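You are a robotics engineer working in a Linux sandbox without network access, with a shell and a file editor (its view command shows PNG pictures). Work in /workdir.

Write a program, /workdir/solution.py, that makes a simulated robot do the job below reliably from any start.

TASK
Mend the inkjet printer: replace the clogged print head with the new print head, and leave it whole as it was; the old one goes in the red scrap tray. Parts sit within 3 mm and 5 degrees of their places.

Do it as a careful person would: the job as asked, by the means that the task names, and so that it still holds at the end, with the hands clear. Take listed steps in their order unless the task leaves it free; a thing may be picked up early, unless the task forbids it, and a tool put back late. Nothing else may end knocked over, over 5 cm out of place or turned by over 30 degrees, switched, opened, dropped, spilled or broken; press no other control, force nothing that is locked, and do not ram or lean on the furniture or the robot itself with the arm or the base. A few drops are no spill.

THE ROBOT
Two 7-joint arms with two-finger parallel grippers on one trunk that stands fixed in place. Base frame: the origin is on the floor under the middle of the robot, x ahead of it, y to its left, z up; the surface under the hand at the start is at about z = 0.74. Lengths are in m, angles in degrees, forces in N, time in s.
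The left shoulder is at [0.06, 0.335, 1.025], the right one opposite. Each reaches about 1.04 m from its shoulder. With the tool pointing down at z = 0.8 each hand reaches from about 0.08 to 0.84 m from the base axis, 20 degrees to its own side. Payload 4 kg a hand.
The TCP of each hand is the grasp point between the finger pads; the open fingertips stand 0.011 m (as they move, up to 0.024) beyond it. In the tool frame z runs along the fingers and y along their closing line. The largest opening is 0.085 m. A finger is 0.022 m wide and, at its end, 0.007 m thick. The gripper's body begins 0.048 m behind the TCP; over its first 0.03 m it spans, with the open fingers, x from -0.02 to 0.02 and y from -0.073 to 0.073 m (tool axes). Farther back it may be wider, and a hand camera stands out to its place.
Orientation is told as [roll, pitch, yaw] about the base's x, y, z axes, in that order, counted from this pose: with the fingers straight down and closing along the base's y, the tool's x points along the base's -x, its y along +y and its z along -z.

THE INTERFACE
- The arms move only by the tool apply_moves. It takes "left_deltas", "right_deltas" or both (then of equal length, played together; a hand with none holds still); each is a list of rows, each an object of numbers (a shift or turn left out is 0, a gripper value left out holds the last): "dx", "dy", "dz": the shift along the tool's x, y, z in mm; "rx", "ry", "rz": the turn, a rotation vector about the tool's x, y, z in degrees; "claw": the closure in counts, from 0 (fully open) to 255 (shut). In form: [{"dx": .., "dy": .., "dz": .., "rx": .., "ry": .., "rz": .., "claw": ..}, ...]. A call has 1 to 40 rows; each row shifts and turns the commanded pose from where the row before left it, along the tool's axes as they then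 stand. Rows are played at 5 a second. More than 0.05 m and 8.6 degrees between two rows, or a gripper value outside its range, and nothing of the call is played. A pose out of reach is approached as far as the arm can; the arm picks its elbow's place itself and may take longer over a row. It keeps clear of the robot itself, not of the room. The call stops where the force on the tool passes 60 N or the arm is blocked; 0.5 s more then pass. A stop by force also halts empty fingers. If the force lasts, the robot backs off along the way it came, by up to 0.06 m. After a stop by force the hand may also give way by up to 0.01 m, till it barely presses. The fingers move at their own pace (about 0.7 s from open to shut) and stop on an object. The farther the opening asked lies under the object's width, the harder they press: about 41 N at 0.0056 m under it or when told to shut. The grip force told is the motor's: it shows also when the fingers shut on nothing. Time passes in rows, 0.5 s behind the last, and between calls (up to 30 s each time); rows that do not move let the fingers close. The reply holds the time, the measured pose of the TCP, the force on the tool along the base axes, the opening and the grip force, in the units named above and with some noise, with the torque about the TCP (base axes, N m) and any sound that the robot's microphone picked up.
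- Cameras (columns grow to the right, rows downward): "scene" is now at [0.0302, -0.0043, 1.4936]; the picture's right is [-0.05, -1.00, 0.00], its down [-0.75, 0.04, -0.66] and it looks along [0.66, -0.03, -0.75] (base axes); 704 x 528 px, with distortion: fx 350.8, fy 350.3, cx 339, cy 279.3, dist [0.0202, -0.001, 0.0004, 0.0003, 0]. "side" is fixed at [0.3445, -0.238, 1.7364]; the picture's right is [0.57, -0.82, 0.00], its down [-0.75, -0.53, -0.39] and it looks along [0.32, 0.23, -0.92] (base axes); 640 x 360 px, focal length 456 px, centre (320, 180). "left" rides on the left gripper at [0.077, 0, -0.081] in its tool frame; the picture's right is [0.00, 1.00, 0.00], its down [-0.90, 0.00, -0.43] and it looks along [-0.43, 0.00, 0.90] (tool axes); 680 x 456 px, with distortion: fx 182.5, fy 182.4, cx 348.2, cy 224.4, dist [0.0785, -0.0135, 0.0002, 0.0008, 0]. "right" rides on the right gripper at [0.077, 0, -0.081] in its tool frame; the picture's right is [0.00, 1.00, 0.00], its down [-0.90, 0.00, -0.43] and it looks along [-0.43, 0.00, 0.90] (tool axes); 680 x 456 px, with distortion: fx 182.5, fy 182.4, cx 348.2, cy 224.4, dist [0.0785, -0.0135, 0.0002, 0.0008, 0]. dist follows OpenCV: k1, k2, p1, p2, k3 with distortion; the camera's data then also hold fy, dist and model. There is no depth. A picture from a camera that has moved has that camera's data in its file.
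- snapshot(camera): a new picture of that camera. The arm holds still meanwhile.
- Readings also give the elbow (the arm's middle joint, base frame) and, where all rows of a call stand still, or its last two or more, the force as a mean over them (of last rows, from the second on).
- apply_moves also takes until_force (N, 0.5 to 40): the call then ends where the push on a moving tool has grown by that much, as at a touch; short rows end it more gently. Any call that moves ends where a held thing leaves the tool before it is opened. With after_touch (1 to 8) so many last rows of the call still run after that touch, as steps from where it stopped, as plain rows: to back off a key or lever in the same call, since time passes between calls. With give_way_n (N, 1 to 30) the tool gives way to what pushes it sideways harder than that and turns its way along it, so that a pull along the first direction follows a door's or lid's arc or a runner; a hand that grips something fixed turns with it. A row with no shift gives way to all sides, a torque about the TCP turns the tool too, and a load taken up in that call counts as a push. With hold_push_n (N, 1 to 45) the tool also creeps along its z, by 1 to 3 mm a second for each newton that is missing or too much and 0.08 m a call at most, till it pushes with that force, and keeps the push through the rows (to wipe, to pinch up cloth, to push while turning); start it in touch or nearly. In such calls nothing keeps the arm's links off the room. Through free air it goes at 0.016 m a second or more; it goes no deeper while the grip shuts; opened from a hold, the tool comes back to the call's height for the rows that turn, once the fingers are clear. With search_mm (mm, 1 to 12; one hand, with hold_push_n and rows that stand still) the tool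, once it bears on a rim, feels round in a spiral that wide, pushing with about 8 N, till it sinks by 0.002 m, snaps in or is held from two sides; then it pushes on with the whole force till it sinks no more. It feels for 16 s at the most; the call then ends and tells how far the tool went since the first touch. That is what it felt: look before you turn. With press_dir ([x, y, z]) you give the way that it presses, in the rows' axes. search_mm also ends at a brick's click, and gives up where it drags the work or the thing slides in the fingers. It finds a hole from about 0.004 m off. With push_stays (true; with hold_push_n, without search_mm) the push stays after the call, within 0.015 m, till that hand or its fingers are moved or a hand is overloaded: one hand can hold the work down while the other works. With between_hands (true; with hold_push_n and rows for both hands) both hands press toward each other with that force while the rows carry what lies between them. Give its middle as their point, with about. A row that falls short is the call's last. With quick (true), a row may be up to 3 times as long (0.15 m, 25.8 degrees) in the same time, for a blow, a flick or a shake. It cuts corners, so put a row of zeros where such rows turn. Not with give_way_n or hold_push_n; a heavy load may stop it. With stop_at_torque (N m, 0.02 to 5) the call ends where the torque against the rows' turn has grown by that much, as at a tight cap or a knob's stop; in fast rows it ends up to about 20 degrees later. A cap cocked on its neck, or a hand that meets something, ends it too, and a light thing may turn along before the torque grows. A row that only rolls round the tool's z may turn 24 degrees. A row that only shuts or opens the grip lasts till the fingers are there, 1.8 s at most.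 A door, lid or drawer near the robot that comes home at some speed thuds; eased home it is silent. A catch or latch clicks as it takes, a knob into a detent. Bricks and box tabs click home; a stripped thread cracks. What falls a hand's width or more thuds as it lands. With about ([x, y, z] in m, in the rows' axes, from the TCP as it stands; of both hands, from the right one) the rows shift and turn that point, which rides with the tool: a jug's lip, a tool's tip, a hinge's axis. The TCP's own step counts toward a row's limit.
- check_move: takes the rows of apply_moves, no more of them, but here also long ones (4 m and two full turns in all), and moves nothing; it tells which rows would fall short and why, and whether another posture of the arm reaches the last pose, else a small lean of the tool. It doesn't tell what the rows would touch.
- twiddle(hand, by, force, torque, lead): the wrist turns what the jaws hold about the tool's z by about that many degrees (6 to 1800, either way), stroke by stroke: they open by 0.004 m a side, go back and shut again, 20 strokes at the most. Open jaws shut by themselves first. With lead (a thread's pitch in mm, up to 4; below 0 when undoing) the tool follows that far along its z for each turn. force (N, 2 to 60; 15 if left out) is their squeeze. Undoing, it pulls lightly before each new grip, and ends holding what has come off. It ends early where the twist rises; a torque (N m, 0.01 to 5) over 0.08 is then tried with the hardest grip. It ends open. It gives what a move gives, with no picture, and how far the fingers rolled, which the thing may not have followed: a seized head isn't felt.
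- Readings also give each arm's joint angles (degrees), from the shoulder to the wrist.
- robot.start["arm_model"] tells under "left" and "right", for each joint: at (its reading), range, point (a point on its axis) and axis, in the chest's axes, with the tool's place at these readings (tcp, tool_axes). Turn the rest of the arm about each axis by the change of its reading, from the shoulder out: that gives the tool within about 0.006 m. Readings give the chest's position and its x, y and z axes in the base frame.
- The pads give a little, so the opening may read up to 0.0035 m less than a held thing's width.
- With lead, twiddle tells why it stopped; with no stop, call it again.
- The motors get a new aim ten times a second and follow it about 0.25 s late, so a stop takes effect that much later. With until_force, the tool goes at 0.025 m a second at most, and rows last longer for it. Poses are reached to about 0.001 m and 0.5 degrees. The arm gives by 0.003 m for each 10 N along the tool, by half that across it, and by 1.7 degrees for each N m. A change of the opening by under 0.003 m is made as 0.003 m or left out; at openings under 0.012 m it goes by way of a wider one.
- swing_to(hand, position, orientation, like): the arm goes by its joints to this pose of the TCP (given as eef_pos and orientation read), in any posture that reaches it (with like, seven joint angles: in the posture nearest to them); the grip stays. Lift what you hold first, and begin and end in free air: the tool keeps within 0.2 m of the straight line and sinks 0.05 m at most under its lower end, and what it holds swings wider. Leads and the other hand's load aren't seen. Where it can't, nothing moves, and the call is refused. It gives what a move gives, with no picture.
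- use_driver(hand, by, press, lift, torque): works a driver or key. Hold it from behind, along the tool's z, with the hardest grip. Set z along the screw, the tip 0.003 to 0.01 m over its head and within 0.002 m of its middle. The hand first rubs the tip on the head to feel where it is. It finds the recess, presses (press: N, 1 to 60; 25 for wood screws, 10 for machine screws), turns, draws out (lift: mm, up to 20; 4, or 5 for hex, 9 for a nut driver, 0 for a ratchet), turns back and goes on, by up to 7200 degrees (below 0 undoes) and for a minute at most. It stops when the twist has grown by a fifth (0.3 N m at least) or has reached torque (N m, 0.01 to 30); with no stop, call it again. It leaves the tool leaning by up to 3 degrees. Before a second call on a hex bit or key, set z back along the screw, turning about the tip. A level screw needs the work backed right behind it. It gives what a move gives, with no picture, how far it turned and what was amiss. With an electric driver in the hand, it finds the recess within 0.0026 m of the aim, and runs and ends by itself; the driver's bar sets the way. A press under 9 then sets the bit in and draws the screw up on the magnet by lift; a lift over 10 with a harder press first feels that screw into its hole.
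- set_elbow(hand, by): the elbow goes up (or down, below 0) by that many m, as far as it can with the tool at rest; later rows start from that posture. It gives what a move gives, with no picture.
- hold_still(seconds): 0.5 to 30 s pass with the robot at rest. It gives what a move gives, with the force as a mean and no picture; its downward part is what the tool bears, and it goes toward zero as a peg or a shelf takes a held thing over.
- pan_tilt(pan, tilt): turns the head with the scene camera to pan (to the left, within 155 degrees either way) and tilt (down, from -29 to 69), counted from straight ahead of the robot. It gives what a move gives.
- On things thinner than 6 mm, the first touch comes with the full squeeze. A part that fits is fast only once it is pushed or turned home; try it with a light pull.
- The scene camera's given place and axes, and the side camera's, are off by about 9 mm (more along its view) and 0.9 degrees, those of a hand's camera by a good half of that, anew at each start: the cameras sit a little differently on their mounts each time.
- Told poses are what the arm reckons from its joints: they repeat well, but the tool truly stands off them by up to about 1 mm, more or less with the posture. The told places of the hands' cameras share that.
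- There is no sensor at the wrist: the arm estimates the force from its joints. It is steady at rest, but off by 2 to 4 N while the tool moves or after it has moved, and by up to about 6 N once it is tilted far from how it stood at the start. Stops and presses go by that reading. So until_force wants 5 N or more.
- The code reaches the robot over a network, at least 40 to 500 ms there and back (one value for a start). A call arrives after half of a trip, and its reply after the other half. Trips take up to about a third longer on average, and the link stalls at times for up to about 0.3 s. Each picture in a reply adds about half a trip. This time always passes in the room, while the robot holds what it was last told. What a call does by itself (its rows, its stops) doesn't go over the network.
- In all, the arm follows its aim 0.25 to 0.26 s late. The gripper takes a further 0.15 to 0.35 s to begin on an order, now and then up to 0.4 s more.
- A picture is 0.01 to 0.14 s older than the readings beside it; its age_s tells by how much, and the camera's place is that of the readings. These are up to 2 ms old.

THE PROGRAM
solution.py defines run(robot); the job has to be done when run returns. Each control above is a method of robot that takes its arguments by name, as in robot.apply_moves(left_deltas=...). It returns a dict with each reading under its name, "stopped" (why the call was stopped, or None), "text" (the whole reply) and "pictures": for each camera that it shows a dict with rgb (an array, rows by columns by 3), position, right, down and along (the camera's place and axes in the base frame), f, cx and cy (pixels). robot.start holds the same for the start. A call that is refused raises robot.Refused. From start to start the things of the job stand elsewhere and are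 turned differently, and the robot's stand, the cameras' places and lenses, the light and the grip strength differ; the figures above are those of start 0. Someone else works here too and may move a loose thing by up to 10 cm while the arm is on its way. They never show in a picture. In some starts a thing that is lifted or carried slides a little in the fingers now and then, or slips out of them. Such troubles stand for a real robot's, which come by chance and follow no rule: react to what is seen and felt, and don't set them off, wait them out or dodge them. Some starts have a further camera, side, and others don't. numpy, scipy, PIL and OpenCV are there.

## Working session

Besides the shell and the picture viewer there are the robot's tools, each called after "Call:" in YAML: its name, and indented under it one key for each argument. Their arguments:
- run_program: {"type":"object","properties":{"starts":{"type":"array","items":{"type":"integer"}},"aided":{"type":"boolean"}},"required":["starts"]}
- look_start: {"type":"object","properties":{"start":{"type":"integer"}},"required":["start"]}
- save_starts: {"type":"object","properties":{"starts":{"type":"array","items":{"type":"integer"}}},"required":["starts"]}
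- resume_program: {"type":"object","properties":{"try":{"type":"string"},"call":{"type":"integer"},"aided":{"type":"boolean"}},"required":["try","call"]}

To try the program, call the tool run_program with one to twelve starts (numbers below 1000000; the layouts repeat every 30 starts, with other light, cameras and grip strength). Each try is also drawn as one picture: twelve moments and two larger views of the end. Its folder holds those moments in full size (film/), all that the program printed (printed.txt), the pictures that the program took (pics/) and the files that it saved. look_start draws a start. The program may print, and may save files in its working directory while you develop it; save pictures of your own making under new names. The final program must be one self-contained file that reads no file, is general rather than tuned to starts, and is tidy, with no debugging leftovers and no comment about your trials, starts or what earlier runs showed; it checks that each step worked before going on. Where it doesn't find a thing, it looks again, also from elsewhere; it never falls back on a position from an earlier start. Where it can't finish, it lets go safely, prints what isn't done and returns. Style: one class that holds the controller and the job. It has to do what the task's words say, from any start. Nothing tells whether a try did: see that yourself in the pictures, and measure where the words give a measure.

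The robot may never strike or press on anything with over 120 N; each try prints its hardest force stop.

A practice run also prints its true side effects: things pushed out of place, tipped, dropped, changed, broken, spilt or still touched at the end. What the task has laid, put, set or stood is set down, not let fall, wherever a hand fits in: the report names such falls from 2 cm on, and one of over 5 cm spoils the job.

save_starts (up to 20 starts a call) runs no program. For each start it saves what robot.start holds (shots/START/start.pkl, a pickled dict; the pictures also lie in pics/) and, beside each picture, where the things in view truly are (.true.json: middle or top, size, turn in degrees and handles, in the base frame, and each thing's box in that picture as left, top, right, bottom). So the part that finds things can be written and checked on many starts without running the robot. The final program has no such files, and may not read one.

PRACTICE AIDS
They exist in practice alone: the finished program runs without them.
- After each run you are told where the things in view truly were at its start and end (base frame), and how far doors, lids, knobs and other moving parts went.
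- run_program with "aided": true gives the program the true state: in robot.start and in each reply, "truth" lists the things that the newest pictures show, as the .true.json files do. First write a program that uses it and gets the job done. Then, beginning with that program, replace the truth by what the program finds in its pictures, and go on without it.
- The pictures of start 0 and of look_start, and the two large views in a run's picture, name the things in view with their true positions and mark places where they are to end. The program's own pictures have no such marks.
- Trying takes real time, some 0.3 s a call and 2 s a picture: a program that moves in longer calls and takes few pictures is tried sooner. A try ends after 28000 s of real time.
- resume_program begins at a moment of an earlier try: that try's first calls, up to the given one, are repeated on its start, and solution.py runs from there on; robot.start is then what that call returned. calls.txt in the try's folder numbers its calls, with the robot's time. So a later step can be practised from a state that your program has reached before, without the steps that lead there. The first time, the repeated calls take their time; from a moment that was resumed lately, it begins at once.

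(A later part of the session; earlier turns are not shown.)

View /workdir/runs/012_start0/film.png

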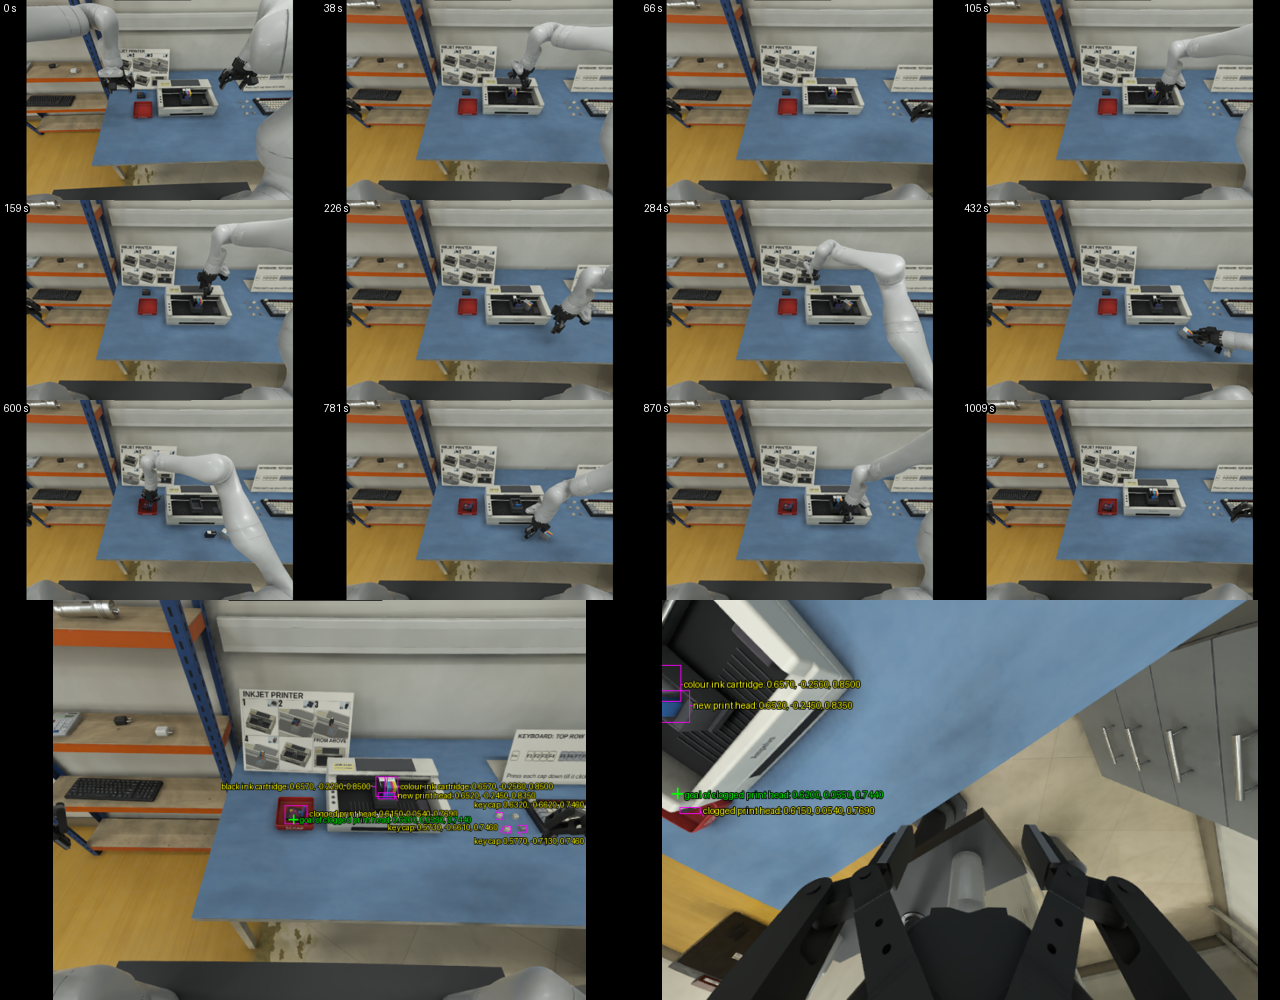

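```bash
cd /workdir; grep -v '^      #\|look\|grip known' runs/012_start0/printed.txt | cut -c1-190 | head -150
```

```text
    sighting e 0.68 c 0.85 o 0.86 SURE p[682.4, -255.8, 740.5] yaw -1.3 tilt 0.2
    fit share 0.83 mount p[-0.9, 0.4, -6.6] r[-0.2, 0.2, -0.3]
  measured printer: p[665.6, -242.3, 740.4] yaw 0.7 tilt 0.2 ERR [-0.4, -2.3, 0.4] dyaw 0.7 (true tilt 0) mount p[-0.9, 0.4, -6.6] r[-0.2, 0.2, -0.3]
    fit share 0.84 mount p[3.5, -2.0, 2.2] r[-1.2, -0.6, -1.1]
    sighting e 0.91 c 0.85 o 1.25 SURE p[615.3, 55.6, 739.9] yaw -179.3 tilt 0.0
    sighting e 0.91 c 0.85 o 1.25 SURE p[615.3, 55.6, 739.8] yaw -179.4 tilt 0.1
    sighting e 0.79 c 0.68 o 0.47 SURE p[762.8, 74.1, 764.6] yaw 89.8 tilt 0.0
    sighting e 0.79 c 0.68 o 0.47 SURE p[762.8, 74.1, 764.6] yaw 89.8 tilt 0.0
    fit share 0.69 mount p[2.9, -0.3, 9.2] r[-0.2, 0.1, -0.5]
  survey ['p[615.3, 55.6, 739.8] yaw -179.4 tilt 0.1', 'p[762.8, 74.1, 764.6] yaw 89.8 tilt 0.0']
SLIDE to p[573.3, -265.2, 740.4] yaw 0.7 tilt 0.2
    fit share 0.83 mount p[0.1, -0.1, 0.1] r[0.0, -0.1, -0.0]
  measured printer: p[583.9, -260.6, 740.3] yaw 1.3 tilt 0.2 ERR [-1.1, -2.2, 0.3] dyaw 0.3 (true tilt 0) mount p[-0.8, 0.3, -6.5] r[-0.1, 0.1, -0.4]
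PICK colour cartridge table right seating True w 53 gape 0.018 p[588.8, -271.1, 883.9] yaw 91.3 tilt 0.2 0.1 s
  confirm colour cartridge
    fit share 0.86 mount p[0.0, 0.0, 0.0] r[0.0, 0.0, 0.0]
  confirmed colour cartridge: p[588.8, -271.2, 850.2] yaw 1.3 tilt 0.2 ERR [-1.2, -2.2, 0.2] dyaw 0.3 (true tilt 0)
    sighting e 0.86 c 0.84 o 0.51 SURE p[589.1, -271.6, 849.8] yaw 1.4 tilt 1.0
  grip seen  colour cartridge: p[589.1, -271.6, 849.8] yaw 1.4 tilt 1.0 ERR [-0.9, -2.6, -0.2] dyaw 0.4 (true tilt 0) | vs ref 0.6 mm 0.9 deg
PUT colour cartridge table
Trying again: the right arm did not get where it was going.
PUT colour cartridge table
Trying again: the colour cartridge slipped out of the fingers.
HUNT ('colour cartridge', array([ 0.40672193, -0.41465643,  0.77522486]))
    sighting e 0.64 c 0.78 o 0.01 unsure p[535.7, -283.7, 885.1] yaw -178.9 tilt 0.0
    sighting e 0.58 c 0.78 o 0.01 unsure p[533.9, -283.7, 886.1] yaw 1.2 tilt 90.0
    sighting e 0.39 c 0.82 o -0.01 unsure p[541.1, -369.3, 822.3] yaw 179.3 tilt 54.6
    sighting e 0.40 c 0.84 o -0.01 unsure p[540.0, -369.7, 823.1] yaw -178.1 tilt 54.4
    sighting e 0.37 c 0.53 o 0.57 unsure p[894.6, -93.2, 765.6] yaw 104.7 tilt 0.0
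    sighting e 0.39 c 0.53 o 0.51 unsure p[894.7, -93.1, 765.6] yaw 109.1 tilt 0.1
    sighting e 0.37 c 0.54 o 0.34 unsure p[878.7, -82.4, 755.8] yaw -91.5 tilt 90.0
    sighting e 0.38 c 0.54 o 0.34 unsure p[878.7, -82.3, 756.1] yaw -91.5 tilt 90.0
    sighting e 0.27 c 0.47 o 0.24 unsure p[870.5, -124.2, 774.4] yaw 76.4 tilt 72.5
    sighting e 0.39 c 0.53 o 0.19 unsure p[870.0, -124.9, 775.2] yaw 151.9 tilt 155.0
    sighting e 0.29 c 0.62 o -0.14 unsure p[503.6, -307.3, 847.7] yaw -117.4 tilt 90.0
    sighting e 0.31 c 0.61 o -0.15 unsure p[502.9, -307.2, 847.7] yaw -116.5 tilt 89.9
    sighting e 0.36 c 0.81 o 0.04 unsure p[502.4, -337.6, 860.8] yaw -119.8 tilt 118.9
    sighting e 0.35 c 0.80 o 0.03 unsure p[502.1, -338.2, 861.2] yaw -121.0 tilt 119.3
    sighting e 0.22 c 0.47 o -0.08 unsure p[506.7, -430.6, 874.7] yaw -76.9 tilt 90.0
    sighting e 0.19 c 0.46 o -0.07 unsure p[506.0, -431.5, 874.7] yaw -79.2 tilt 90.0
    sighting e 0.78 c 0.44 o -0.04 unsure p[501.1, -435.7, 886.8] yaw -140.0 tilt 116.6
    sighting e 0.75 c 0.44 o -0.03 unsure p[501.1, -435.4, 886.6] yaw -139.6 tilt 116.3
    sighting e 0.75 c 0.77 o 0.49 SURE p[591.4, -335.0, 814.8] yaw -135.9 tilt 90.0
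    sighting e 0.75 c 0.77 o 0.49 SURE p[591.4, -335.0, 814.7] yaw -135.8 tilt 89.9
    sighting e 0.75 c 0.78 o 0.49 SURE p[591.4, -335.0, 814.7] yaw -135.8 tilt 89.9
    sighting e 0.75 c 0.78 o 0.49 SURE p[591.4, -335.0, 814.7] yaw -135.7 tilt 89.9
  found colour cartridge: p[591.4, -335.0, 814.7] yaw -135.8 tilt 89.9 ERR [-1.6, -1.0, -0.3] dyaw 1.2 (true tilt 90) 216 s
PICK colour cartridge table right seating False w 30 gape 0.02 p[573.0, -352.8, 840.2] yaw -135.9 tilt 44.9 0.3 s
  confirm colour cartridge
    sighting e 0.75 c 0.71 o 0.59 SURE p[592.0, -334.1, 814.7] yaw -135.8 tilt 90.0
  confirmed colour cartridge: p[592.0, -334.1, 814.7] yaw -135.8 tilt 90.0 ERR [-1.0, -0.1, -0.3] dyaw 1.2 (true tilt 90)
    sighting e 0.76 c 0.63 o 0.54 SURE p[594.2, -332.4, 812.6] yaw -135.8 tilt 93.5
  grip seen  colour cartridge: p[594.2, -332.4, 812.6] yaw -135.8 tilt 93.5 ERR [0.2, 1.6, -2.4] dyaw 0.2 (true tilt 90) | vs ref 3.5 mm 3.5 deg
PUT colour cartridge table
    sighting e 0.71 c 0.91 o 0.51 SURE p[413.4, -409.2, 775.2] yaw 44.8 tilt 5.4
  grip seen  colour cartridge: p[413.4, -409.2, 775.2] yaw 44.8 tilt 5.4 ERR [0.4, -0.2, -0.8] dyaw -0.2 (true tilt 12) | vs ref 6.7 mm 9.1 deg
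  confirm colour cartridge
    sighting e 0.76 c 0.79 o 0.57 SURE p[407.5, -412.8, 766.0] yaw 46.2 tilt 0.1
  confirmed colour cartridge: p[407.5, -412.8, 766.0] yaw 46.2 tilt 0.1 ERR [-0.5, -0.8, 0.0] dyaw 0.2 (true tilt 0)
PICK black cartridge table right seating True w 53 gape 0.018 p[588.1, -244.2, 883.7] yaw 91.3 tilt 0.2 0.1 s
  confirm black cartridge
    fit share 0.84 mount p[0.0, 0.0, 0.0] r[0.0, 0.0, 0.0]
  confirmed black cartridge: p[588.7, -244.1, 850.2] yaw 1.4 tilt 0.2 ERR [-1.3, -2.1, 0.2] dyaw 0.4 (true tilt 0)
    sighting e 0.82 c 0.93 o 0.33 SURE p[588.8, -244.0, 850.2] yaw 1.4 tilt 0.8
  grip seen  black cartridge: p[588.8, -244.0, 850.2] yaw 1.4 tilt 0.8 ERR [-1.2, -2.0, 0.2] dyaw 0.4 (true tilt 0) | vs ref 0.2 mm 1.0 deg
PUT black cartridge table
    sighting e 0.58 c 0.87 o 0.50 SURE p[384.0, -324.6, 759.3] yaw 89.8 tilt 16.4
  grip seen  black cartridge: p[384.0, -324.6, 759.3] yaw 89.8 tilt 16.4 ERR [-22.0, -0.6, -15.7] dyaw 0.8 (true tilt 2) | vs ref 27.2 mm 15.3 deg
Trying again: the black cartridge has slid in the fingers.
PUT black cartridge table
    sighting e 0.75 c 0.92 o 0.93 SURE p[421.0, -325.0, 792.5] yaw 89.8 tilt 15.6
  grip seen  black cartridge: p[421.0, -325.0, 792.5] yaw 89.8 tilt 15.6 ERR [-2.0, -1.0, -3.5] dyaw 0.8 (true tilt 16) | vs ref 23.3 mm 16.6 deg
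  confirm black cartridge
    sighting e 0.83 c 0.73 o 0.53 SURE p[406.6, -325.7, 765.6] yaw 90.4 tilt 0.1
  confirmed black cartridge: p[406.6, -325.7, 765.6] yaw 90.4 tilt 0.1 ERR [-0.4, -1.7, -0.4] dyaw 0.4 (true tilt 0)
PICK old head tray right seating True w 8 gape 0.018 p[556.2, -260.9, 867.0] yaw 91.4 tilt 0.2 0.2 s
  confirm old head
    fit share 0.86 mount p[0.0, 0.0, 0.0] r[0.0, 0.0, 0.0]
  confirmed old head: p[583.6, -259.8, 835.1] yaw 1.3 tilt 0.2 ERR [-1.4, -1.8, 0.1] dyaw 0.3 (true tilt 0)
    sighting e 0.72 c 0.83 o 0.22 SURE p[584.2, -258.8, 833.0] yaw 1.3 tilt 0.3
  grip seen  old head: p[584.2, -258.8, 833.0] yaw 1.3 tilt 0.3 ERR [-0.8, -0.8, -2.0] dyaw 0.3 (true tilt 0) | vs ref 2.4 mm 0.4 deg
PUT old head tray
    sighting e 0.48 c 0.68 o 0.32 unsure p[611.6, 56.9, 768.3] yaw 75.6 tilt 8.1
  confirm tray
    sighting e 0.90 c 0.88 o 0.74 SURE p[615.6, 52.7, 739.8] yaw -179.1 tilt 0.1
  confirmed tray: p[615.6, 52.7, 739.8] yaw -179.1 tilt 0.1 ERR [-4.4, -2.3, -0.2] dyaw -179.1 (true tilt 0)
  confirm old head
    sighting e 0.71 c 0.64 o 0.59 SURE p[614.8, 52.1, 768.5] yaw 76.8 tilt 0.1
  confirmed old head: p[614.8, 52.1, 768.5] yaw 76.8 tilt 0.1 ERR [-0.2, -1.9, -0.5] dyaw 0.8 (true tilt 0)
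PICK new head printer left seating False w 8 gape 0.02 p[758.3, 46.2, 795.6] yaw 179.8 tilt 15.0 0.5 s
  confirm new head
    sighting e 0.65 c 0.81 o 0.74 SURE p[768.3, 72.4, 764.7] yaw 90.0 tilt 0.0
  confirmed new head: p[768.3, 72.4, 764.7] yaw 90.0 tilt 0.0 ERR [0.3, 0.4, -0.3] dyaw 1.0 (true tilt 0)
    sighting e 0.60 c 0.74 o 0.50 SURE p[767.8, 72.6, 763.4] yaw 90.1 tilt 0.4
  grip seen  new head: p[767.8, 72.6, 763.4] yaw 90.1 tilt 0.4 ERR [0.8, 0.6, -1.6] dyaw 0.1 (true tilt 0) | vs ref 1.4 mm 0.4 deg
PUT new head printer
    sighting e 0.62 c 0.78 o 0.49 SURE p[401.0, -163.7, 770.8] yaw 75.0 tilt 2.0
  grip seen  new head: p[401.0, -163.7, 770.8] yaw 75.0 tilt 2.0 ERR [-0.0, 0.3, -4.2] dyaw 0.0 (true tilt 0) | vs ref 2.2 mm 2.2 deg
  confirm new head
    sighting e 0.74 c 0.74 o 0.69 SURE p[401.6, -164.9, 763.9] yaw 76.4 tilt 0.2
  confirmed new head: p[401.6, -164.9, 763.9] yaw 76.4 tilt 0.2 ERR [0.6, 0.1, -1.1] dyaw 0.4 (true tilt 0)
PICK new head printer right seating True w 8 gape 0.02 p[395.0, -191.9, 795.8] yaw 166.4 tilt 0.2 0.4 s
  confirm new head
    sighting e 0.81 c 0.74 o 0.62 SURE p[399.5, -166.3, 764.1] yaw 76.0 tilt 0.2
  confirmed new head: p[399.5, -166.3, 764.1] yaw 76.0 tilt 0.2 ERR [-1.5, -1.3, -0.9] dyaw -0.0 (true tilt 0)
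    sighting e 0.80 c 0.74 o 0.40 SURE p[399.3, -167.0, 763.6] yaw 76.2 tilt 1.3
  grip seen  new head: p[399.3, -167.0, 763.6] yaw 76.2 tilt 1.3 ERR [-0.7, -1.0, -1.4] dyaw 0.2 (true tilt 0) | vs ref 0.8 mm 1.3 deg
PUT new head printer
    sighting e 0.82 c 0.88 o 0.14 unsure p[583.4, -261.6, 873.9] yaw 1.5 tilt 0.1
  grip seen  new head: p[583.4, -261.6, 873.9] yaw 1.5 tilt 0.1 ERR [-0.6, -1.6, -1.1] dyaw 0.5 (true tilt 0) | vs ref 1.5 mm 0.9 deg
  confirm printer
  confirmed printer: p[583.6, -260.0, 740.1] yaw 1.3 tilt 0.2 ERR [-1.4, -1.6, 0.1] dyaw 0.3 (true tilt 0)
  confirm new head
    fit share 0.87 mount p[0.0, 0.0, 0.0] r[0.0, 0.0, 0.0]
  confirmed new head: p[583.8, -260.0, 834.9] yaw 1.3 tilt 0.2 ERR [-1.2, -2.0, -0.1] dyaw 0.3 (true tilt 0)
PICK black cartridge printer right seating True w 53 gape 0.02 p[406.6, -325.7, 799.1] yaw -179.6 tilt 0.1 0.3 s
  confirm black cartridge
    sighting e 0.83 c 0.71 o 0.54 SURE p[406.2, -325.8, 765.6] yaw 91.0 tilt 0.1
  confirmed black cartridge: p[406.2, -325.8, 765.6] yaw 91.0 tilt 0.1 ERR [-0.8, -1.8, -0.4] dyaw 1.0 (true tilt 0)
    sighting e 0.59 c 0.89 o 0.52 SURE p[384.7, -326.4, 749.9] yaw 90.9 tilt 18.2
  grip seen  black cartridge: p[384.7, -326.4, 749.9] yaw 90.9 tilt 18.2 ERR [-23.3, -1.4, -16.1] dyaw 0.9 (true tilt 0) | vs ref 26.7 mm 18.2 deg
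PUT black cartridge printer
    sighting e 0.82 c 0.93 o 0.96 SURE p[418.7, -316.7, 796.8] yaw 120.0 tilt 17.2
  grip seen  black cartridge: p[418.7, -316.7, 796.8] yaw 120.0 tilt 17.2 ERR [-1.3, -1.7, -2.2] dyaw 1.0 (true tilt 18) | vs ref 25.6 mm 17.5 deg
  confirm black cartridge
    sighting e 0.86 c 0.56 o 0.44 SURE p[407.0, -323.7, 765.7] yaw 119.9 tilt 0.1
  confirmed black cartridge: p[407.0, -323.7, 765.7] yaw 119.9 tilt 0.1 ERR [-1.0, -1.7, -0.3] dyaw 0.9 (true tilt 0)
PICK black cartridge printer right seating True w 53 gape 0.02 p[407.1, -323.6, 799.3] yaw -150.1 tilt 0.1 0.2 s
  confirm black cartridge
    sighting e 0.85 c 0.57 o 0.43 SURE p[407.3, -323.7, 765.9] yaw 120.0 tilt 0.1
  confirmed black cartridge: p[407.3, -323.7, 765.9] yaw 120.0 tilt 0.1 ERR [-0.7, -1.7, -0.1] dyaw 1.0 (true tilt 0)
    sighting e 0.84 c 0.87 o 0.48 SURE p[407.0, -324.7, 765.2] yaw 120.1 tilt 0.9
  grip seen  black cartridge: p[407.0, -324.7, 765.2] yaw 120.1 tilt 0.9 ERR [-1.0, -1.7, -0.8] dyaw 0.1 (true tilt 0) | vs ref 1.3 mm 0.8 deg
PUT black cartridge printer
    sighting e 0.84 c 0.94 o 0.44 SURE p[587.9, -244.2, 894.8] yaw 1.7 tilt 0.8
  grip seen  black cartridge: p[587.9, -244.2, 894.8] yaw 1.7 tilt 0.8 ERR [-0.1, -1.2, -0.2] dyaw -0.3 (true tilt 0) | vs ref 1.7 mm 0.1 deg
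  confirm printer
    fit share 0.88 mount p[0.0, 0.0, 0.0] r[0.0, 0.0, 0.0]
  confirmed printer: p[585.0, -260.3, 740.0] yaw 1.4 tilt 0.2 ERR [-0.0, -1.9, 0.0] dyaw 0.4 (true tilt 0)
  confirm black cartridge
    fit share 0.87 mount p[0.0, 0.0, 0.0] r[0.0, 0.0, 0.0]
  confirmed black cartridge: p[589.0, -244.5, 850.0] yaw 1.4 tilt 0.2 ERR [-1.0, -2.5, 0.0] dyaw -0.6 (true tilt 0)
PICK colour cartridge printer right seating True w 53 gape 0.02 p[407.5, -412.8, 799.6] yaw 136.2 tilt 0.1 0.2 s
  confirm colour cartridge
    sighting e 0.69 c 0.87 o 0.76 SURE p[407.4, -413.7, 766.1] yaw 46.3 tilt 0.1
  confirmed colour cartridge: p[407.4, -413.7, 766.1] yaw 46.3 tilt 0.1 ERR [-0.6, -1.7, 0.1] dyaw 0.3 (true tilt 0)
    sighting e 0.66 c 0.86 o 0.76 SURE p[407.1, -414.4, 765.0] yaw 46.3 tilt 1.1
  grip seen  colour cartridge: p[407.1, -414.4, 765.0] yaw 46.3 tilt 1.1 ERR [-0.9, -1.4, -1.0] dyaw 0.3 (true tilt 0) | vs ref 1.3 mm 1.0 deg
PUT colour cartridge printer
    sighting e 0.78 c 0.85 o 0.66 SURE p[589.2, -272.3, 905.3] yaw 1.6 tilt 0.8
```

```bash
cd /workdir; awk '/^SLIDE/{c++} c==1' runs/012_start4/printed.txt | cut -c1-200 | head -95; echo ......; awk '/^SLIDE/{c++} c==2' runs/012_start4/printed.txt | cut -c1-200 | head -22
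```

```text
SLIDE to p[552.6, -178.2, 740.5] yaw -0.2 tilt 0.4
      #38 apply l 25 t 92.8 [0.3186, 0.5192, 1.0216] [-0.3, 0.1, -144.6] F [-0.3, -0.1, -0.5] w 0.0852 j [-19, 3, 18, 108, -1, 69, 2]   
      #39 apply l 3 t 94.0 [0.3197, 0.5205, 1.0195] [0.1, -0.2, -145.1] F [-1.0, 0.1, 0.1] w 0.0852 j [-20, 4, 18, 108, -1, 69, 3]   
      #40 apply r 1 t 95.5 [0.3197, -0.5198, 1.0204] [0.0, -0.2, 144.8] F [0.1, 0.1, 0.3] w 0.0451 j [-49, 5, -13, 107, 1, 69, 0]   
      #42 apply r 18 t 100.0 [0.5226, -0.2112, 0.8893] [-0.5, 0.0, 89.6] F [-0.1, 0.2, 0.5] w 0.0451 j [3, 33, -17, 94, 11, 54, -115]   
      #43 apply r 12 t 103.0 [0.5228, -0.2115, 0.8291] [-0.3, 0.0, 90.1] F [0.0, -3.2, -1.3] w 0.0451 j [5, 38, -15, 98, 13, 46, -115] {'until_force': 7}  
      #44 apply r 1 t 104.9 [0.5248, -0.2112, 0.8295] [-0.5, 0.0, 90.0] F [3.9, -3.1, -0.6] w 0.0199 j [5, 38, -15, 97, 13, 46, -115]   
      #45 apply r 12 t 107.9 [0.4652, -0.2452, 0.8304] [-0.7, -0.7, 90.0] F [10.3, 7.9, -0.5] w 0.0199 j [0, 32, -16, 111, 13, 38, -114]   
      #46 apply r 1 t 109.5 [0.465, -0.2453, 0.8304] [-0.6, -0.7, 90.0] F [-0.7, -1.2, -0.1] w 0.0449 j [0, 32, -16, 111, 13, 38, -114]   
      #47 apply r 7 t 111.5 [0.4574, -0.2506, 0.8902] [-0.4, 0.2, 90.0] F [-0.9, -1.0, -2.0] w 0.0449 j [-1, 25, -17, 108, 10, 48, -111]   
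      #48 apply r 3 t 112.7 [0.4647, -0.2463, 0.8904] [-0.4, -0.7, 89.7] F [-1.3, -0.6, 0.5] w 0.0449 j [-2, 26, -17, 106, 9, 49, -111]   
      #49 apply r 1 t 114.1 [0.4647, -0.2463, 0.8904] [-0.4, -0.7, 89.7] F [-1.3, -0.6, 0.5] w 0.0848 j [-2, 26, -17, 106, 9, 49, -111]   
      #51 apply r 9 t 117.0 [0.5581, -0.1732, 0.9405] [-0.1, -0.2, 92.9] F [0.2, 0.4, -0.1] w 0.0848 j [7, 35, -18, 79, 11, 67, -113]   
    look 009_right
      #54 apply r 18 t 121.7 [0.5585, -0.1731, 0.9406] [0.2, -0.1, -161.9] F [-0.6, 1.4, 0.0] w 0.0848 j [-6, 41, -44, 78, 29, 72, -21]   
    look 010_right
      #57 apply r 18 t 126.3 [0.5581, -0.1733, 0.9407] [0.2, 0.0, -56.7] F [-0.8, 0.1, 0.7] w 0.0848 j [-15, 51, -69, 78, 47, 81, 71]   
    look 011_right
    fit share 0.78 mount p[0.5, 0.2, 0.2] r[0.1, -0.2, -0.1]
  measured printer: p[556.7, -171.0, 740.4] yaw -0.2 tilt 0.4 ERR [0.7, 0.0, 0.4] dyaw -0.2 (true tilt 0) mount p[5.0, 7.6, 1.8] r[0.0, -0.2, -0.3]
PICK colour cartridge table right seating True w 53 gape 0.018 p[560.7, -181.9, 884.0] yaw 89.8 tilt 0.4 0.1 s
      #59 apply r 1 t 132.4 [0.5581, -0.1732, 0.9408] [0.2, 0.0, -56.7] F [-0.8, 0.1, 0.7] w 0.0708 j [-15, 51, -69, 78, 47, 81, 71]   
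      #61 apply r 31 t 139.5 [0.5603, -0.181, 0.9434] [-0.1, 0.1, 89.7] F [0.7, -0.5, 1.6] w 0.0708 j [7, 35, -17, 79, 11, 68, -115]   
      #62 apply r 3 t 140.8 [0.5604, -0.1821, 0.9442] [-0.6, 0.1, 89.7] F [1.2, -2.2, 0.1] w 0.0708 j [6, 34, -17, 80, 11, 67, -115]   
    look 012_right
  confirm colour cartridge
    fit share 0.84 mount p[0.0, 0.0, 0.0] r[0.0, 0.0, 0.0]
  confirmed colour cartridge: p[561.1, -182.2, 850.2] yaw -0.2 tilt 0.4 ERR [0.1, -0.2, 0.2] dyaw -0.2 (true tilt 0)
      #64 apply r 3 t 142.7 [0.5603, -0.1821, 0.9432] [-0.3, 0.1, 90.1] F [0.7, -0.5, 0.3] w 0.0708 j [6, 35, -17, 79, 11, 67, -115]   
      #65 apply r 12 t 145.7 [0.5607, -0.1822, 0.8868] [-0.3, 0.1, 90.0] F [0.6, -0.9, -1.4] w 0.0708 j [6, 38, -17, 84, 13, 59, -116] {'until_force': 7}  
      #66 apply r 3 t 146.9 [0.5607, -0.1821, 0.8837] [-0.2, -0.4, 89.5] F [1.0, -1.1, -1.3] w 0.0708 j [6, 39, -17, 84, 12, 58, -116]   
      #67 apply r 3 t 148.2 [0.5616, -0.1822, 0.8841] [-0.8, 0.1, 90.0] F [-0.7, -1.9, -1.6] w 0.0708 j [6, 38, -17, 85, 13, 58, -117]   
      #68 apply r 3 t 149.4 [0.5606, -0.1823, 0.8839] [-0.2, 0.1, 89.5] F [1.8, -2.1, -1.0] w 0.0708 j [6, 39, -17, 84, 12, 59, -117]   
      #69 apply r 1 t 151.3 [0.5611, -0.1823, 0.8843] [-0.4, 0.1, 89.6] F [4.8, -1.5, 0.8] w 0.0532 j [6, 39, -17, 84, 13, 59, -117]   
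    look 013_right
    sighting e 0.81 c 0.86 o 0.54 SURE p[561.1, -182.6, 850.7] yaw -0.1 tilt 0.7
  grip known colour cartridge: p[561.1, -182.2, 850.2] yaw -0.2 tilt 0.4 ERR [0.1, -0.2, 0.2] dyaw -0.2 (true tilt 0)
  grip seen  colour cartridge: p[561.1, -182.6, 850.7] yaw -0.1 tilt 0.7 ERR [0.1, -0.6, 0.7] dyaw -0.1 (true tilt 0) | vs ref 0.6 mm 0.6 deg
      #71 apply l 1 t 154.2 [0.3202, 0.5204, 1.0198] [0.1, -0.2, -145.1] F [-1.3, 0.7, -1.4] w 0.0 j [-20, 4, 18, 108, -1, 69, 3]   
      #73 apply l 32 t 161.5 [0.4115, -0.0393, 0.9513] [-38.2, -0.7, 34.5] F [-0.7, 3.5, 1.5] w 0.0 j [24, 17, -21, 122, -19, 4, 122]   
      #74 apply l 3 t 162.7 [0.414, -0.0377, 0.9517] [-38.2, -0.7, 35.0] F [-0.6, 2.1, 0.6] w 0.0 j [24, 17, -21, 122, -19, 4, 122]   
      #75 apply l 13 t 166.0 [0.4561, -0.0994, 0.8577] [-38.5, -0.4, 35.1] F [-0.8, 4.9, 1.2] w 0.0 j [31, 36, -17, 115, -17, -8, 120]   
      #76 apply l 3 t 167.2 [0.4574, -0.0993, 0.8568] [-38.5, -0.4, 35.1] F [-0.8, 5.6, 1.0] w 0.0 j [31, 36, -18, 115, -16, -8, 120]   
      #77 apply l 3 t 168.4 [0.4569, -0.0984, 0.858] [-38.1, -0.7, 34.6] F [-0.8, 4.5, -0.1] w 0.0 j [31, 36, -17, 115, -16, -8, 121]   
      #78 apply l 6 t 169.9 [0.4565, -0.0985, 0.8456] [-38.1, -0.6, 34.5] F [-0.8, 3.6, 1.7] w 0.0 j [30, 38, -19, 115, -20, -10, 126] {'until_force': 6} stopped in row 5 (left hand): the force on the
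      #79 apply l 4 t 171.1 [0.4568, -0.0987, 0.8455] [-38.4, -0.7, 34.8] F [-0.6, 3.2, 0.5] w 0.0 j [30, 38, -19, 116, -20, -10, 125] {'until_force': 6} stopped in row 3 (left hand): the force on the
      #80 apply l 6 t 172.9 [0.4568, -0.0986, 0.8454] [-38.8, -0.2, 34.8] F [-5.6, 8.7, 18.0] w 0.0 j [29, 38, -20, 116, -19, -11, 125]   
      #81 apply r 3 t 174.1 [0.5612, -0.1821, 0.8844] [-0.3, 0.1, 89.6] F [1.5, -1.9, -8.3] w 0.0532 j [6, 39, -17, 84, 12, 59, -117]   
      #82 apply r 3 t 175.4 [0.5612, -0.1821, 0.8844] [-0.3, 0.1, 89.6] F [0.4, -1.5, -16.0] w 0.0532 j [6, 39, -17, 84, 12, 59, -117]   
      #83 apply r 3 t 176.6 [0.5612, -0.1821, 0.8844] [-0.3, 0.1, 89.6] F [1.2, -1.1, -21.4] w 0.0532 j [6, 39, -17, 84, 12, 59, -117]   
      #84 apply r 3 t 178.0 [0.5623, -0.182, 0.8968] [-0.5, 0.1, 89.6] F [-0.1, 0.5, -1.0] w 0.0532 j [6, 38, -17, 83, 12, 60, -116]   pop
      #85 apply r 3 t 179.2 [0.562, -0.182, 0.8963] [-0.4, 0.1, 89.6] F [-0.1, 0.5, -0.9] w 0.0532 j [6, 38, -17, 83, 12, 60, -116]   
      #86 apply l 9 t 181.6 [0.4132, -0.0393, 0.9415] [-37.8, -0.7, 35.3] F [0.4, 2.9, -0.1] w 0.0 j [26, 18, -20, 123, -19, 3, 121]   
      #87 apply l 4 t 183.0 [0.4144, -0.0382, 0.9514] [-38.2, -0.4, 35.0] F [-1.5, 4.8, -1.6] w 0.0 j [23, 17, -22, 122, -19, 4, 122]   
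      #89 apply l 32 t 190.3 [0.3217, 0.5202, 1.0215] [-0.3, 0.0, -145.4] F [0.4, -0.4, -1.3] w 0.0 j [-21, 4, 16, 107, -1, 69, 3]   
      #90 apply l 3 t 191.5 [0.3201, 0.52, 1.02] [0.2, -0.3, -144.9] F [0.9, 1.6, 0.7] w 0.0 j [-22, 4, 16, 108, -1, 69, 3]   
PUT colour cartridge table
      #92 apply r 28 t 198.5 [0.3767, -0.3203, 0.8093] [0.0, 0.0, 179.6] F [-1.1, 0.2, -0.5] w 0.0532 j [-24, 31, -35, 128, 35, 30, -38]   
    look 014_right
    sighting e 0.61 c 0.90 o 0.75 SURE p[376.6, -320.8, 774.4] yaw 89.7 tilt 1.6
  grip known colour cartridge: p[376.5, -320.5, 775.2] yaw 89.8 tilt 0.1 ERR [0.5, 0.5, 0.2] dyaw -0.2 (true tilt 2)
  grip seen  colour cartridge: p[376.6, -320.8, 774.4] yaw 89.7 tilt 1.6 ERR [0.6, 0.2, -0.6] dyaw -0.3 (true tilt 2) | vs ref 1.3 mm 1.1 deg
      #94 apply r 3 t 200.8 [0.3762, -0.3201, 0.8094] [0.0, 0.0, -179.9] F [-0.3, 0.0, -0.3] w 0.0532 j [-24, 31, -35, 128, 35, 31, -38]   
      #95 apply r 5 t 202.2 [0.3763, -0.3201, 0.801] [0.0, 0.0, -179.9] F [-1.5, -0.2, 0.2] w 0.0532 j [-23, 32, -33, 129, 37, 29, -39] {'until_force': 6} stopped in row 4 (right hand): the force on t
      #96 apply r 4 t 203.2 [0.3763, -0.3201, 0.801] [-0.1, 0.0, 179.9] F [0.1, 0.5, -1.1] w 0.0532 j [-23, 32, -33, 129, 36, 29, -39] {'until_force': 6} stopped in row 2 (right hand): the force on th
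      #97 apply r 1 t 204.6 [0.3763, -0.3201, 0.801] [-0.1, 0.0, 179.9] F [0.4, 0.2, -1.3] w 0.0691 j [-23, 32, -33, 129, 36, 29, -39]   
      #98 apply r 7 t 206.6 [0.376, -0.3204, 0.8611] [-0.1, 0.0, 179.9] F [-0.1, -0.5, -1.4] w 0.0691 j [-31, 24, -42, 125, 26, 40, -29]   
    look 015_right
  confirm colour cartridge
    sighting e 0.60 c 0.88 o 0.75 SURE p[375.4, -321.3, 765.6] yaw 89.4 tilt 0.0
  confirmed colour cartridge: p[375.4, -321.3, 765.6] yaw 89.4 tilt 0.0 ERR [-0.6, -0.3, -0.4] dyaw -0.6 (true tilt 0)
PICK black cartridge table right seating True w 53 gape 0.018 p[561.0, -155.2, 883.7] yaw 89.8 tilt 0.4 0.1 s
      #100 apply r 1 t 209.1 [0.376, -0.3204, 0.8611] [-0.1, 0.0, 179.9] F [-0.1, -0.4, -1.4] w 0.072 j [-31, 24, -42, 125, 26, 40, -29]   
      #102 apply r 16 t 213.2 [0.5609, -0.156, 0.944] [-0.4, 0.0, 89.5] F [0.6, -1.6, 0.4] w 0.072 j [8, 36, -19, 77, 12, 68, -119]   
      #103 apply r 3 t 214.4 [0.5607, -0.1552, 0.9441] [-0.4, 0.0, 90.0] F [-0.6, -1.1, 0.6] w 0.072 j [8, 36, -19, 77, 12, 68, -118]   
    look 016_right
  confirm black cartridge
    fit share 0.82 mount p[0.0, 0.0, 0.0] r[0.0, 0.0, 0.0]
  confirmed black cartridge: p[561.2, -154.9, 850.1] yaw -0.2 tilt 0.4 ERR [0.2, 0.1, 0.1] dyaw -0.2 (true tilt 0)
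      #105 apply r 3 t 216.0 [0.5609, -0.1551, 0.943] [-0.4, 0.1, 89.5] F [-1.1, -1.2, 0.5] w 0.072 j [9, 36, -19, 77, 12, 68, -119]   
      #106 apply r 12 t 219.0 [0.5613, -0.1553, 0.8862] [-0.3, 0.1, 90.0] F [0.0, -1.7, -0.1] w 0.072 j [9, 39, -17, 82, 13, 60, -119] {'until_force': 7}  
      #107 apply r 3 t 220.2 [0.561, -0.1544, 0.8842] [-0.4, 0.0, 90.0] F [0.0, 0.0, -0.5] w 0.072 j [9, 40, -17, 82, 13, 60, -119]   
      #108 apply r 1 t 222.1 [0.5611, -0.1544, 0.8846] [-0.4, 0.0, 90.0] F [-0.1, 0.0, -0.4] w 0.0532 j [9, 40, -17, 82, 13, 60, -119]   
    look 017_right
    sighting e 0.83 c 0.94 o 0.39 SURE p[561.1, -154.8, 850.5] yaw -0.2 tilt 1.2
  grip known black cartridge: p[561.2, -154.9, 850.1] yaw -0.2 tilt 0.4 ERR [0.2, 0.1, 0.1] dyaw -0.2 (true tilt 0)
  grip seen  black cartridge: p[561.1, -154.8, 850.5] yaw -0.2 tilt 1.2 ERR [0.1, 0.2, 0.5] dyaw -0.2 (true tilt 0) | vs ref 0.5 mm 1.1 deg
      #110 apply l 1 t 223.9 [0.3201, 0.52, 1.02] [0.2, -0.3, -144.9] F [0.7, 1.3, -0.4] w 0.0 j [-22, 4, 16, 108, -1, 69, 3]   
      #112 apply l 32 t 231.1 [0.413, -0.0382, 0.9519] [-38.2, -0.6, 34.8] F [0.7, 3.5, 0.9] w 0.0 j [23, 17, -22, 122, -17, 4, 120]   
      #113 apply l 3 t 232.3 [0.4141, -0.0385, 0.9517] [-38.2, -0.5, 34.9] F [0.3, 3.1, 0.7] w 0.0 j [23, 17, -22, 122, -17, 4, 120]   
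      #114 apply l 12 t 235.4 [0.4564, -0.0978, 0.8559] [-38.2, -0.5, 34.9] F [1.2, 5.0, -0.3] w 0.0 j [32, 36, -17, 115, -14, -8, 118]   
      #115 apply l 3 t 236.6 [0.4572, -0.0987, 0.8576] [-38.2, -0.5, 34.9] F [0.3, 4.6, -1.7] w 0.0 j [32, 36, -17, 115, -14, -8, 118]   
      #116 apply l 6 t 238.1 [0.457, -0.0981, 0.8455] [-38.2, -0.5, 34.8] F [-0.8, 2.2, 0.5] w 0.0 j [30, 38, -19, 116, -19, -10, 124] {'until_force': 6} stopped in row 5 (left hand): the force on the
      #117 apply l 4 t 239.3 [0.4571, -0.0983, 0.8455] [-38.5, -0.6, 34.9] F [-0.3, 2.9, 1.0] w 0.0 j [30, 38, -19, 116, -19, -11, 124] {'until_force': 6} stopped in row 3 (left hand): the force on th
      #118 apply l 6 t 241.1 [0.4572, -0.0982, 0.8453] [-39.4, -0.6, 34.9] F [-3.6, 8.6, 18.8] w 0.0 j [29, 38, -20, 116, -18, -12, 124]   
......
SLIDE to p[616.9, -139.6, 740.5] yaw -0.2 tilt 0.4
      #295 apply r 1 t 543.7 [0.561, -0.1818, 0.9435] [0.1, -0.2, 89.5] F [0.5, -2.0, 0.1] w 0.0451 j [18, 34, 4, 79, -3, 67, -105]   
      #297 apply r 12 t 546.9 [0.464, -0.2327, 0.8894] [-0.4, 0.3, 90.1] F [1.2, -1.3, 0.3] w 0.0451 j [17, 25, 4, 106, -2, 48, -101]   
      #298 apply r 3 t 548.1 [0.4643, -0.2316, 0.8898] [-0.4, -0.3, 89.6] F [1.2, -0.8, -0.3] w 0.0451 j [16, 25, 4, 106, -3, 48, -101]   
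      #299 apply r 13 t 551.3 [0.4645, -0.2322, 0.8297] [-0.4, 0.2, 90.1] F [-1.2, -1.6, 0.0] w 0.0451 j [17, 31, 4, 110, -3, 38, -100] {'until_force': 7}  
      #300 apply r 1 t 553.3 [0.4653, -0.2321, 0.8299] [-0.4, 0.2, 90.0] F [1.7, -1.0, -0.7] w 0.0199 j [17, 31, 4, 110, -3, 38, -100]   
      #301 apply r 11 t 556.1 [0.5012, -0.2071, 0.8273] [1.6, 1.1, 88.6] F [-27.9, -6.5, 13.1] w 0.0204 j [18, 36, 4, 100, -2, 46, -105]   
      #302 apply r 1 t 558.3 [0.508, -0.2071, 0.8272] [0.5, 1.0, 88.7] F [-1.3, -0.6, 0.8] w 0.0449 j [19, 36, 4, 100, -2, 45, -105]   
      #303 apply r 7 t 560.3 [0.5229, -0.2011, 0.8906] [-0.5, 0.0, 89.7] F [0.6, -2.0, -0.8] w 0.0449 j [18, 32, 4, 94, -3, 54, -103]   
      #304 apply r 4 t 561.7 [0.5085, -0.206, 0.8872] [0.6, 1.0, 88.7] F [1.5, -1.2, 0.1] w 0.0449 j [19, 31, 5, 96, -2, 54, -105]   
      #305 apply r 1 t 563.1 [0.5085, -0.206, 0.8872] [0.6, 1.0, 88.7] F [1.4, -1.2, 0.1] w 0.0848 j [19, 31, 5, 96, -2, 54, -105]   
      #307 apply r 8 t 565.8 [0.5939, -0.1459, 0.94] [0.0, 0.0, 94.4] F [-1.2, 0.7, 0.2] w 0.0848 j [21, 39, 4, 69, -3, 71, -103]   
    look 040_right
      #310 apply r 18 t 570.4 [0.5941, -0.1458, 0.9401] [0.2, 0.0, -160.4] F [-0.7, -0.6, -0.3] w 0.0848 j [8, 41, -21, 69, 15, 72, -9]   
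    look 041_right
      #313 apply r 18 t 575.2 [0.5943, -0.1461, 0.9401] [0.1, -0.1, -55.6] F [-0.1, 1.0, -0.3] w 0.0848 j [-2, 47, -46, 68, 32, 77, 84]   
    look 042_right
    fit share 0.78 mount p[0.2, -0.1, 0.2] r[0.0, 0.0, -0.0]
  measured printer: p[600.5, -152.4, 740.1] yaw -1.4 tilt 0.4 ERR [0.5, 0.2, 0.1] dyaw -0.4 (true tilt 0) mount p[5.2, 7.4, 2.0] r[0.0, -0.2, -0.3]
      #315 apply r 1 t 580.9 [0.5943, -0.1461, 0.9402] [0.1, -0.1, -55.6] F [-0.1, 1.0, -0.3] w 0.0449 j [-2, 47, -46, 68, 32, 77, 84]   
      #317 apply r 32 t 588.2 [0.5045, -0.2452, 0.889] [-0.3, -0.2, 88.4] F [0.3, -0.9, -0.9] w 0.0449 j [15, 29, 6, 99, -4, 52, -98]   
      #318 apply r 3 t 589.4 [0.5057, -0.2451, 0.8897] [-0.3, 0.1, 88.7] F [-0.5, -0.8, -0.3] w 0.0449 j [15, 29, 6, 99, -4, 52, -99]   
```

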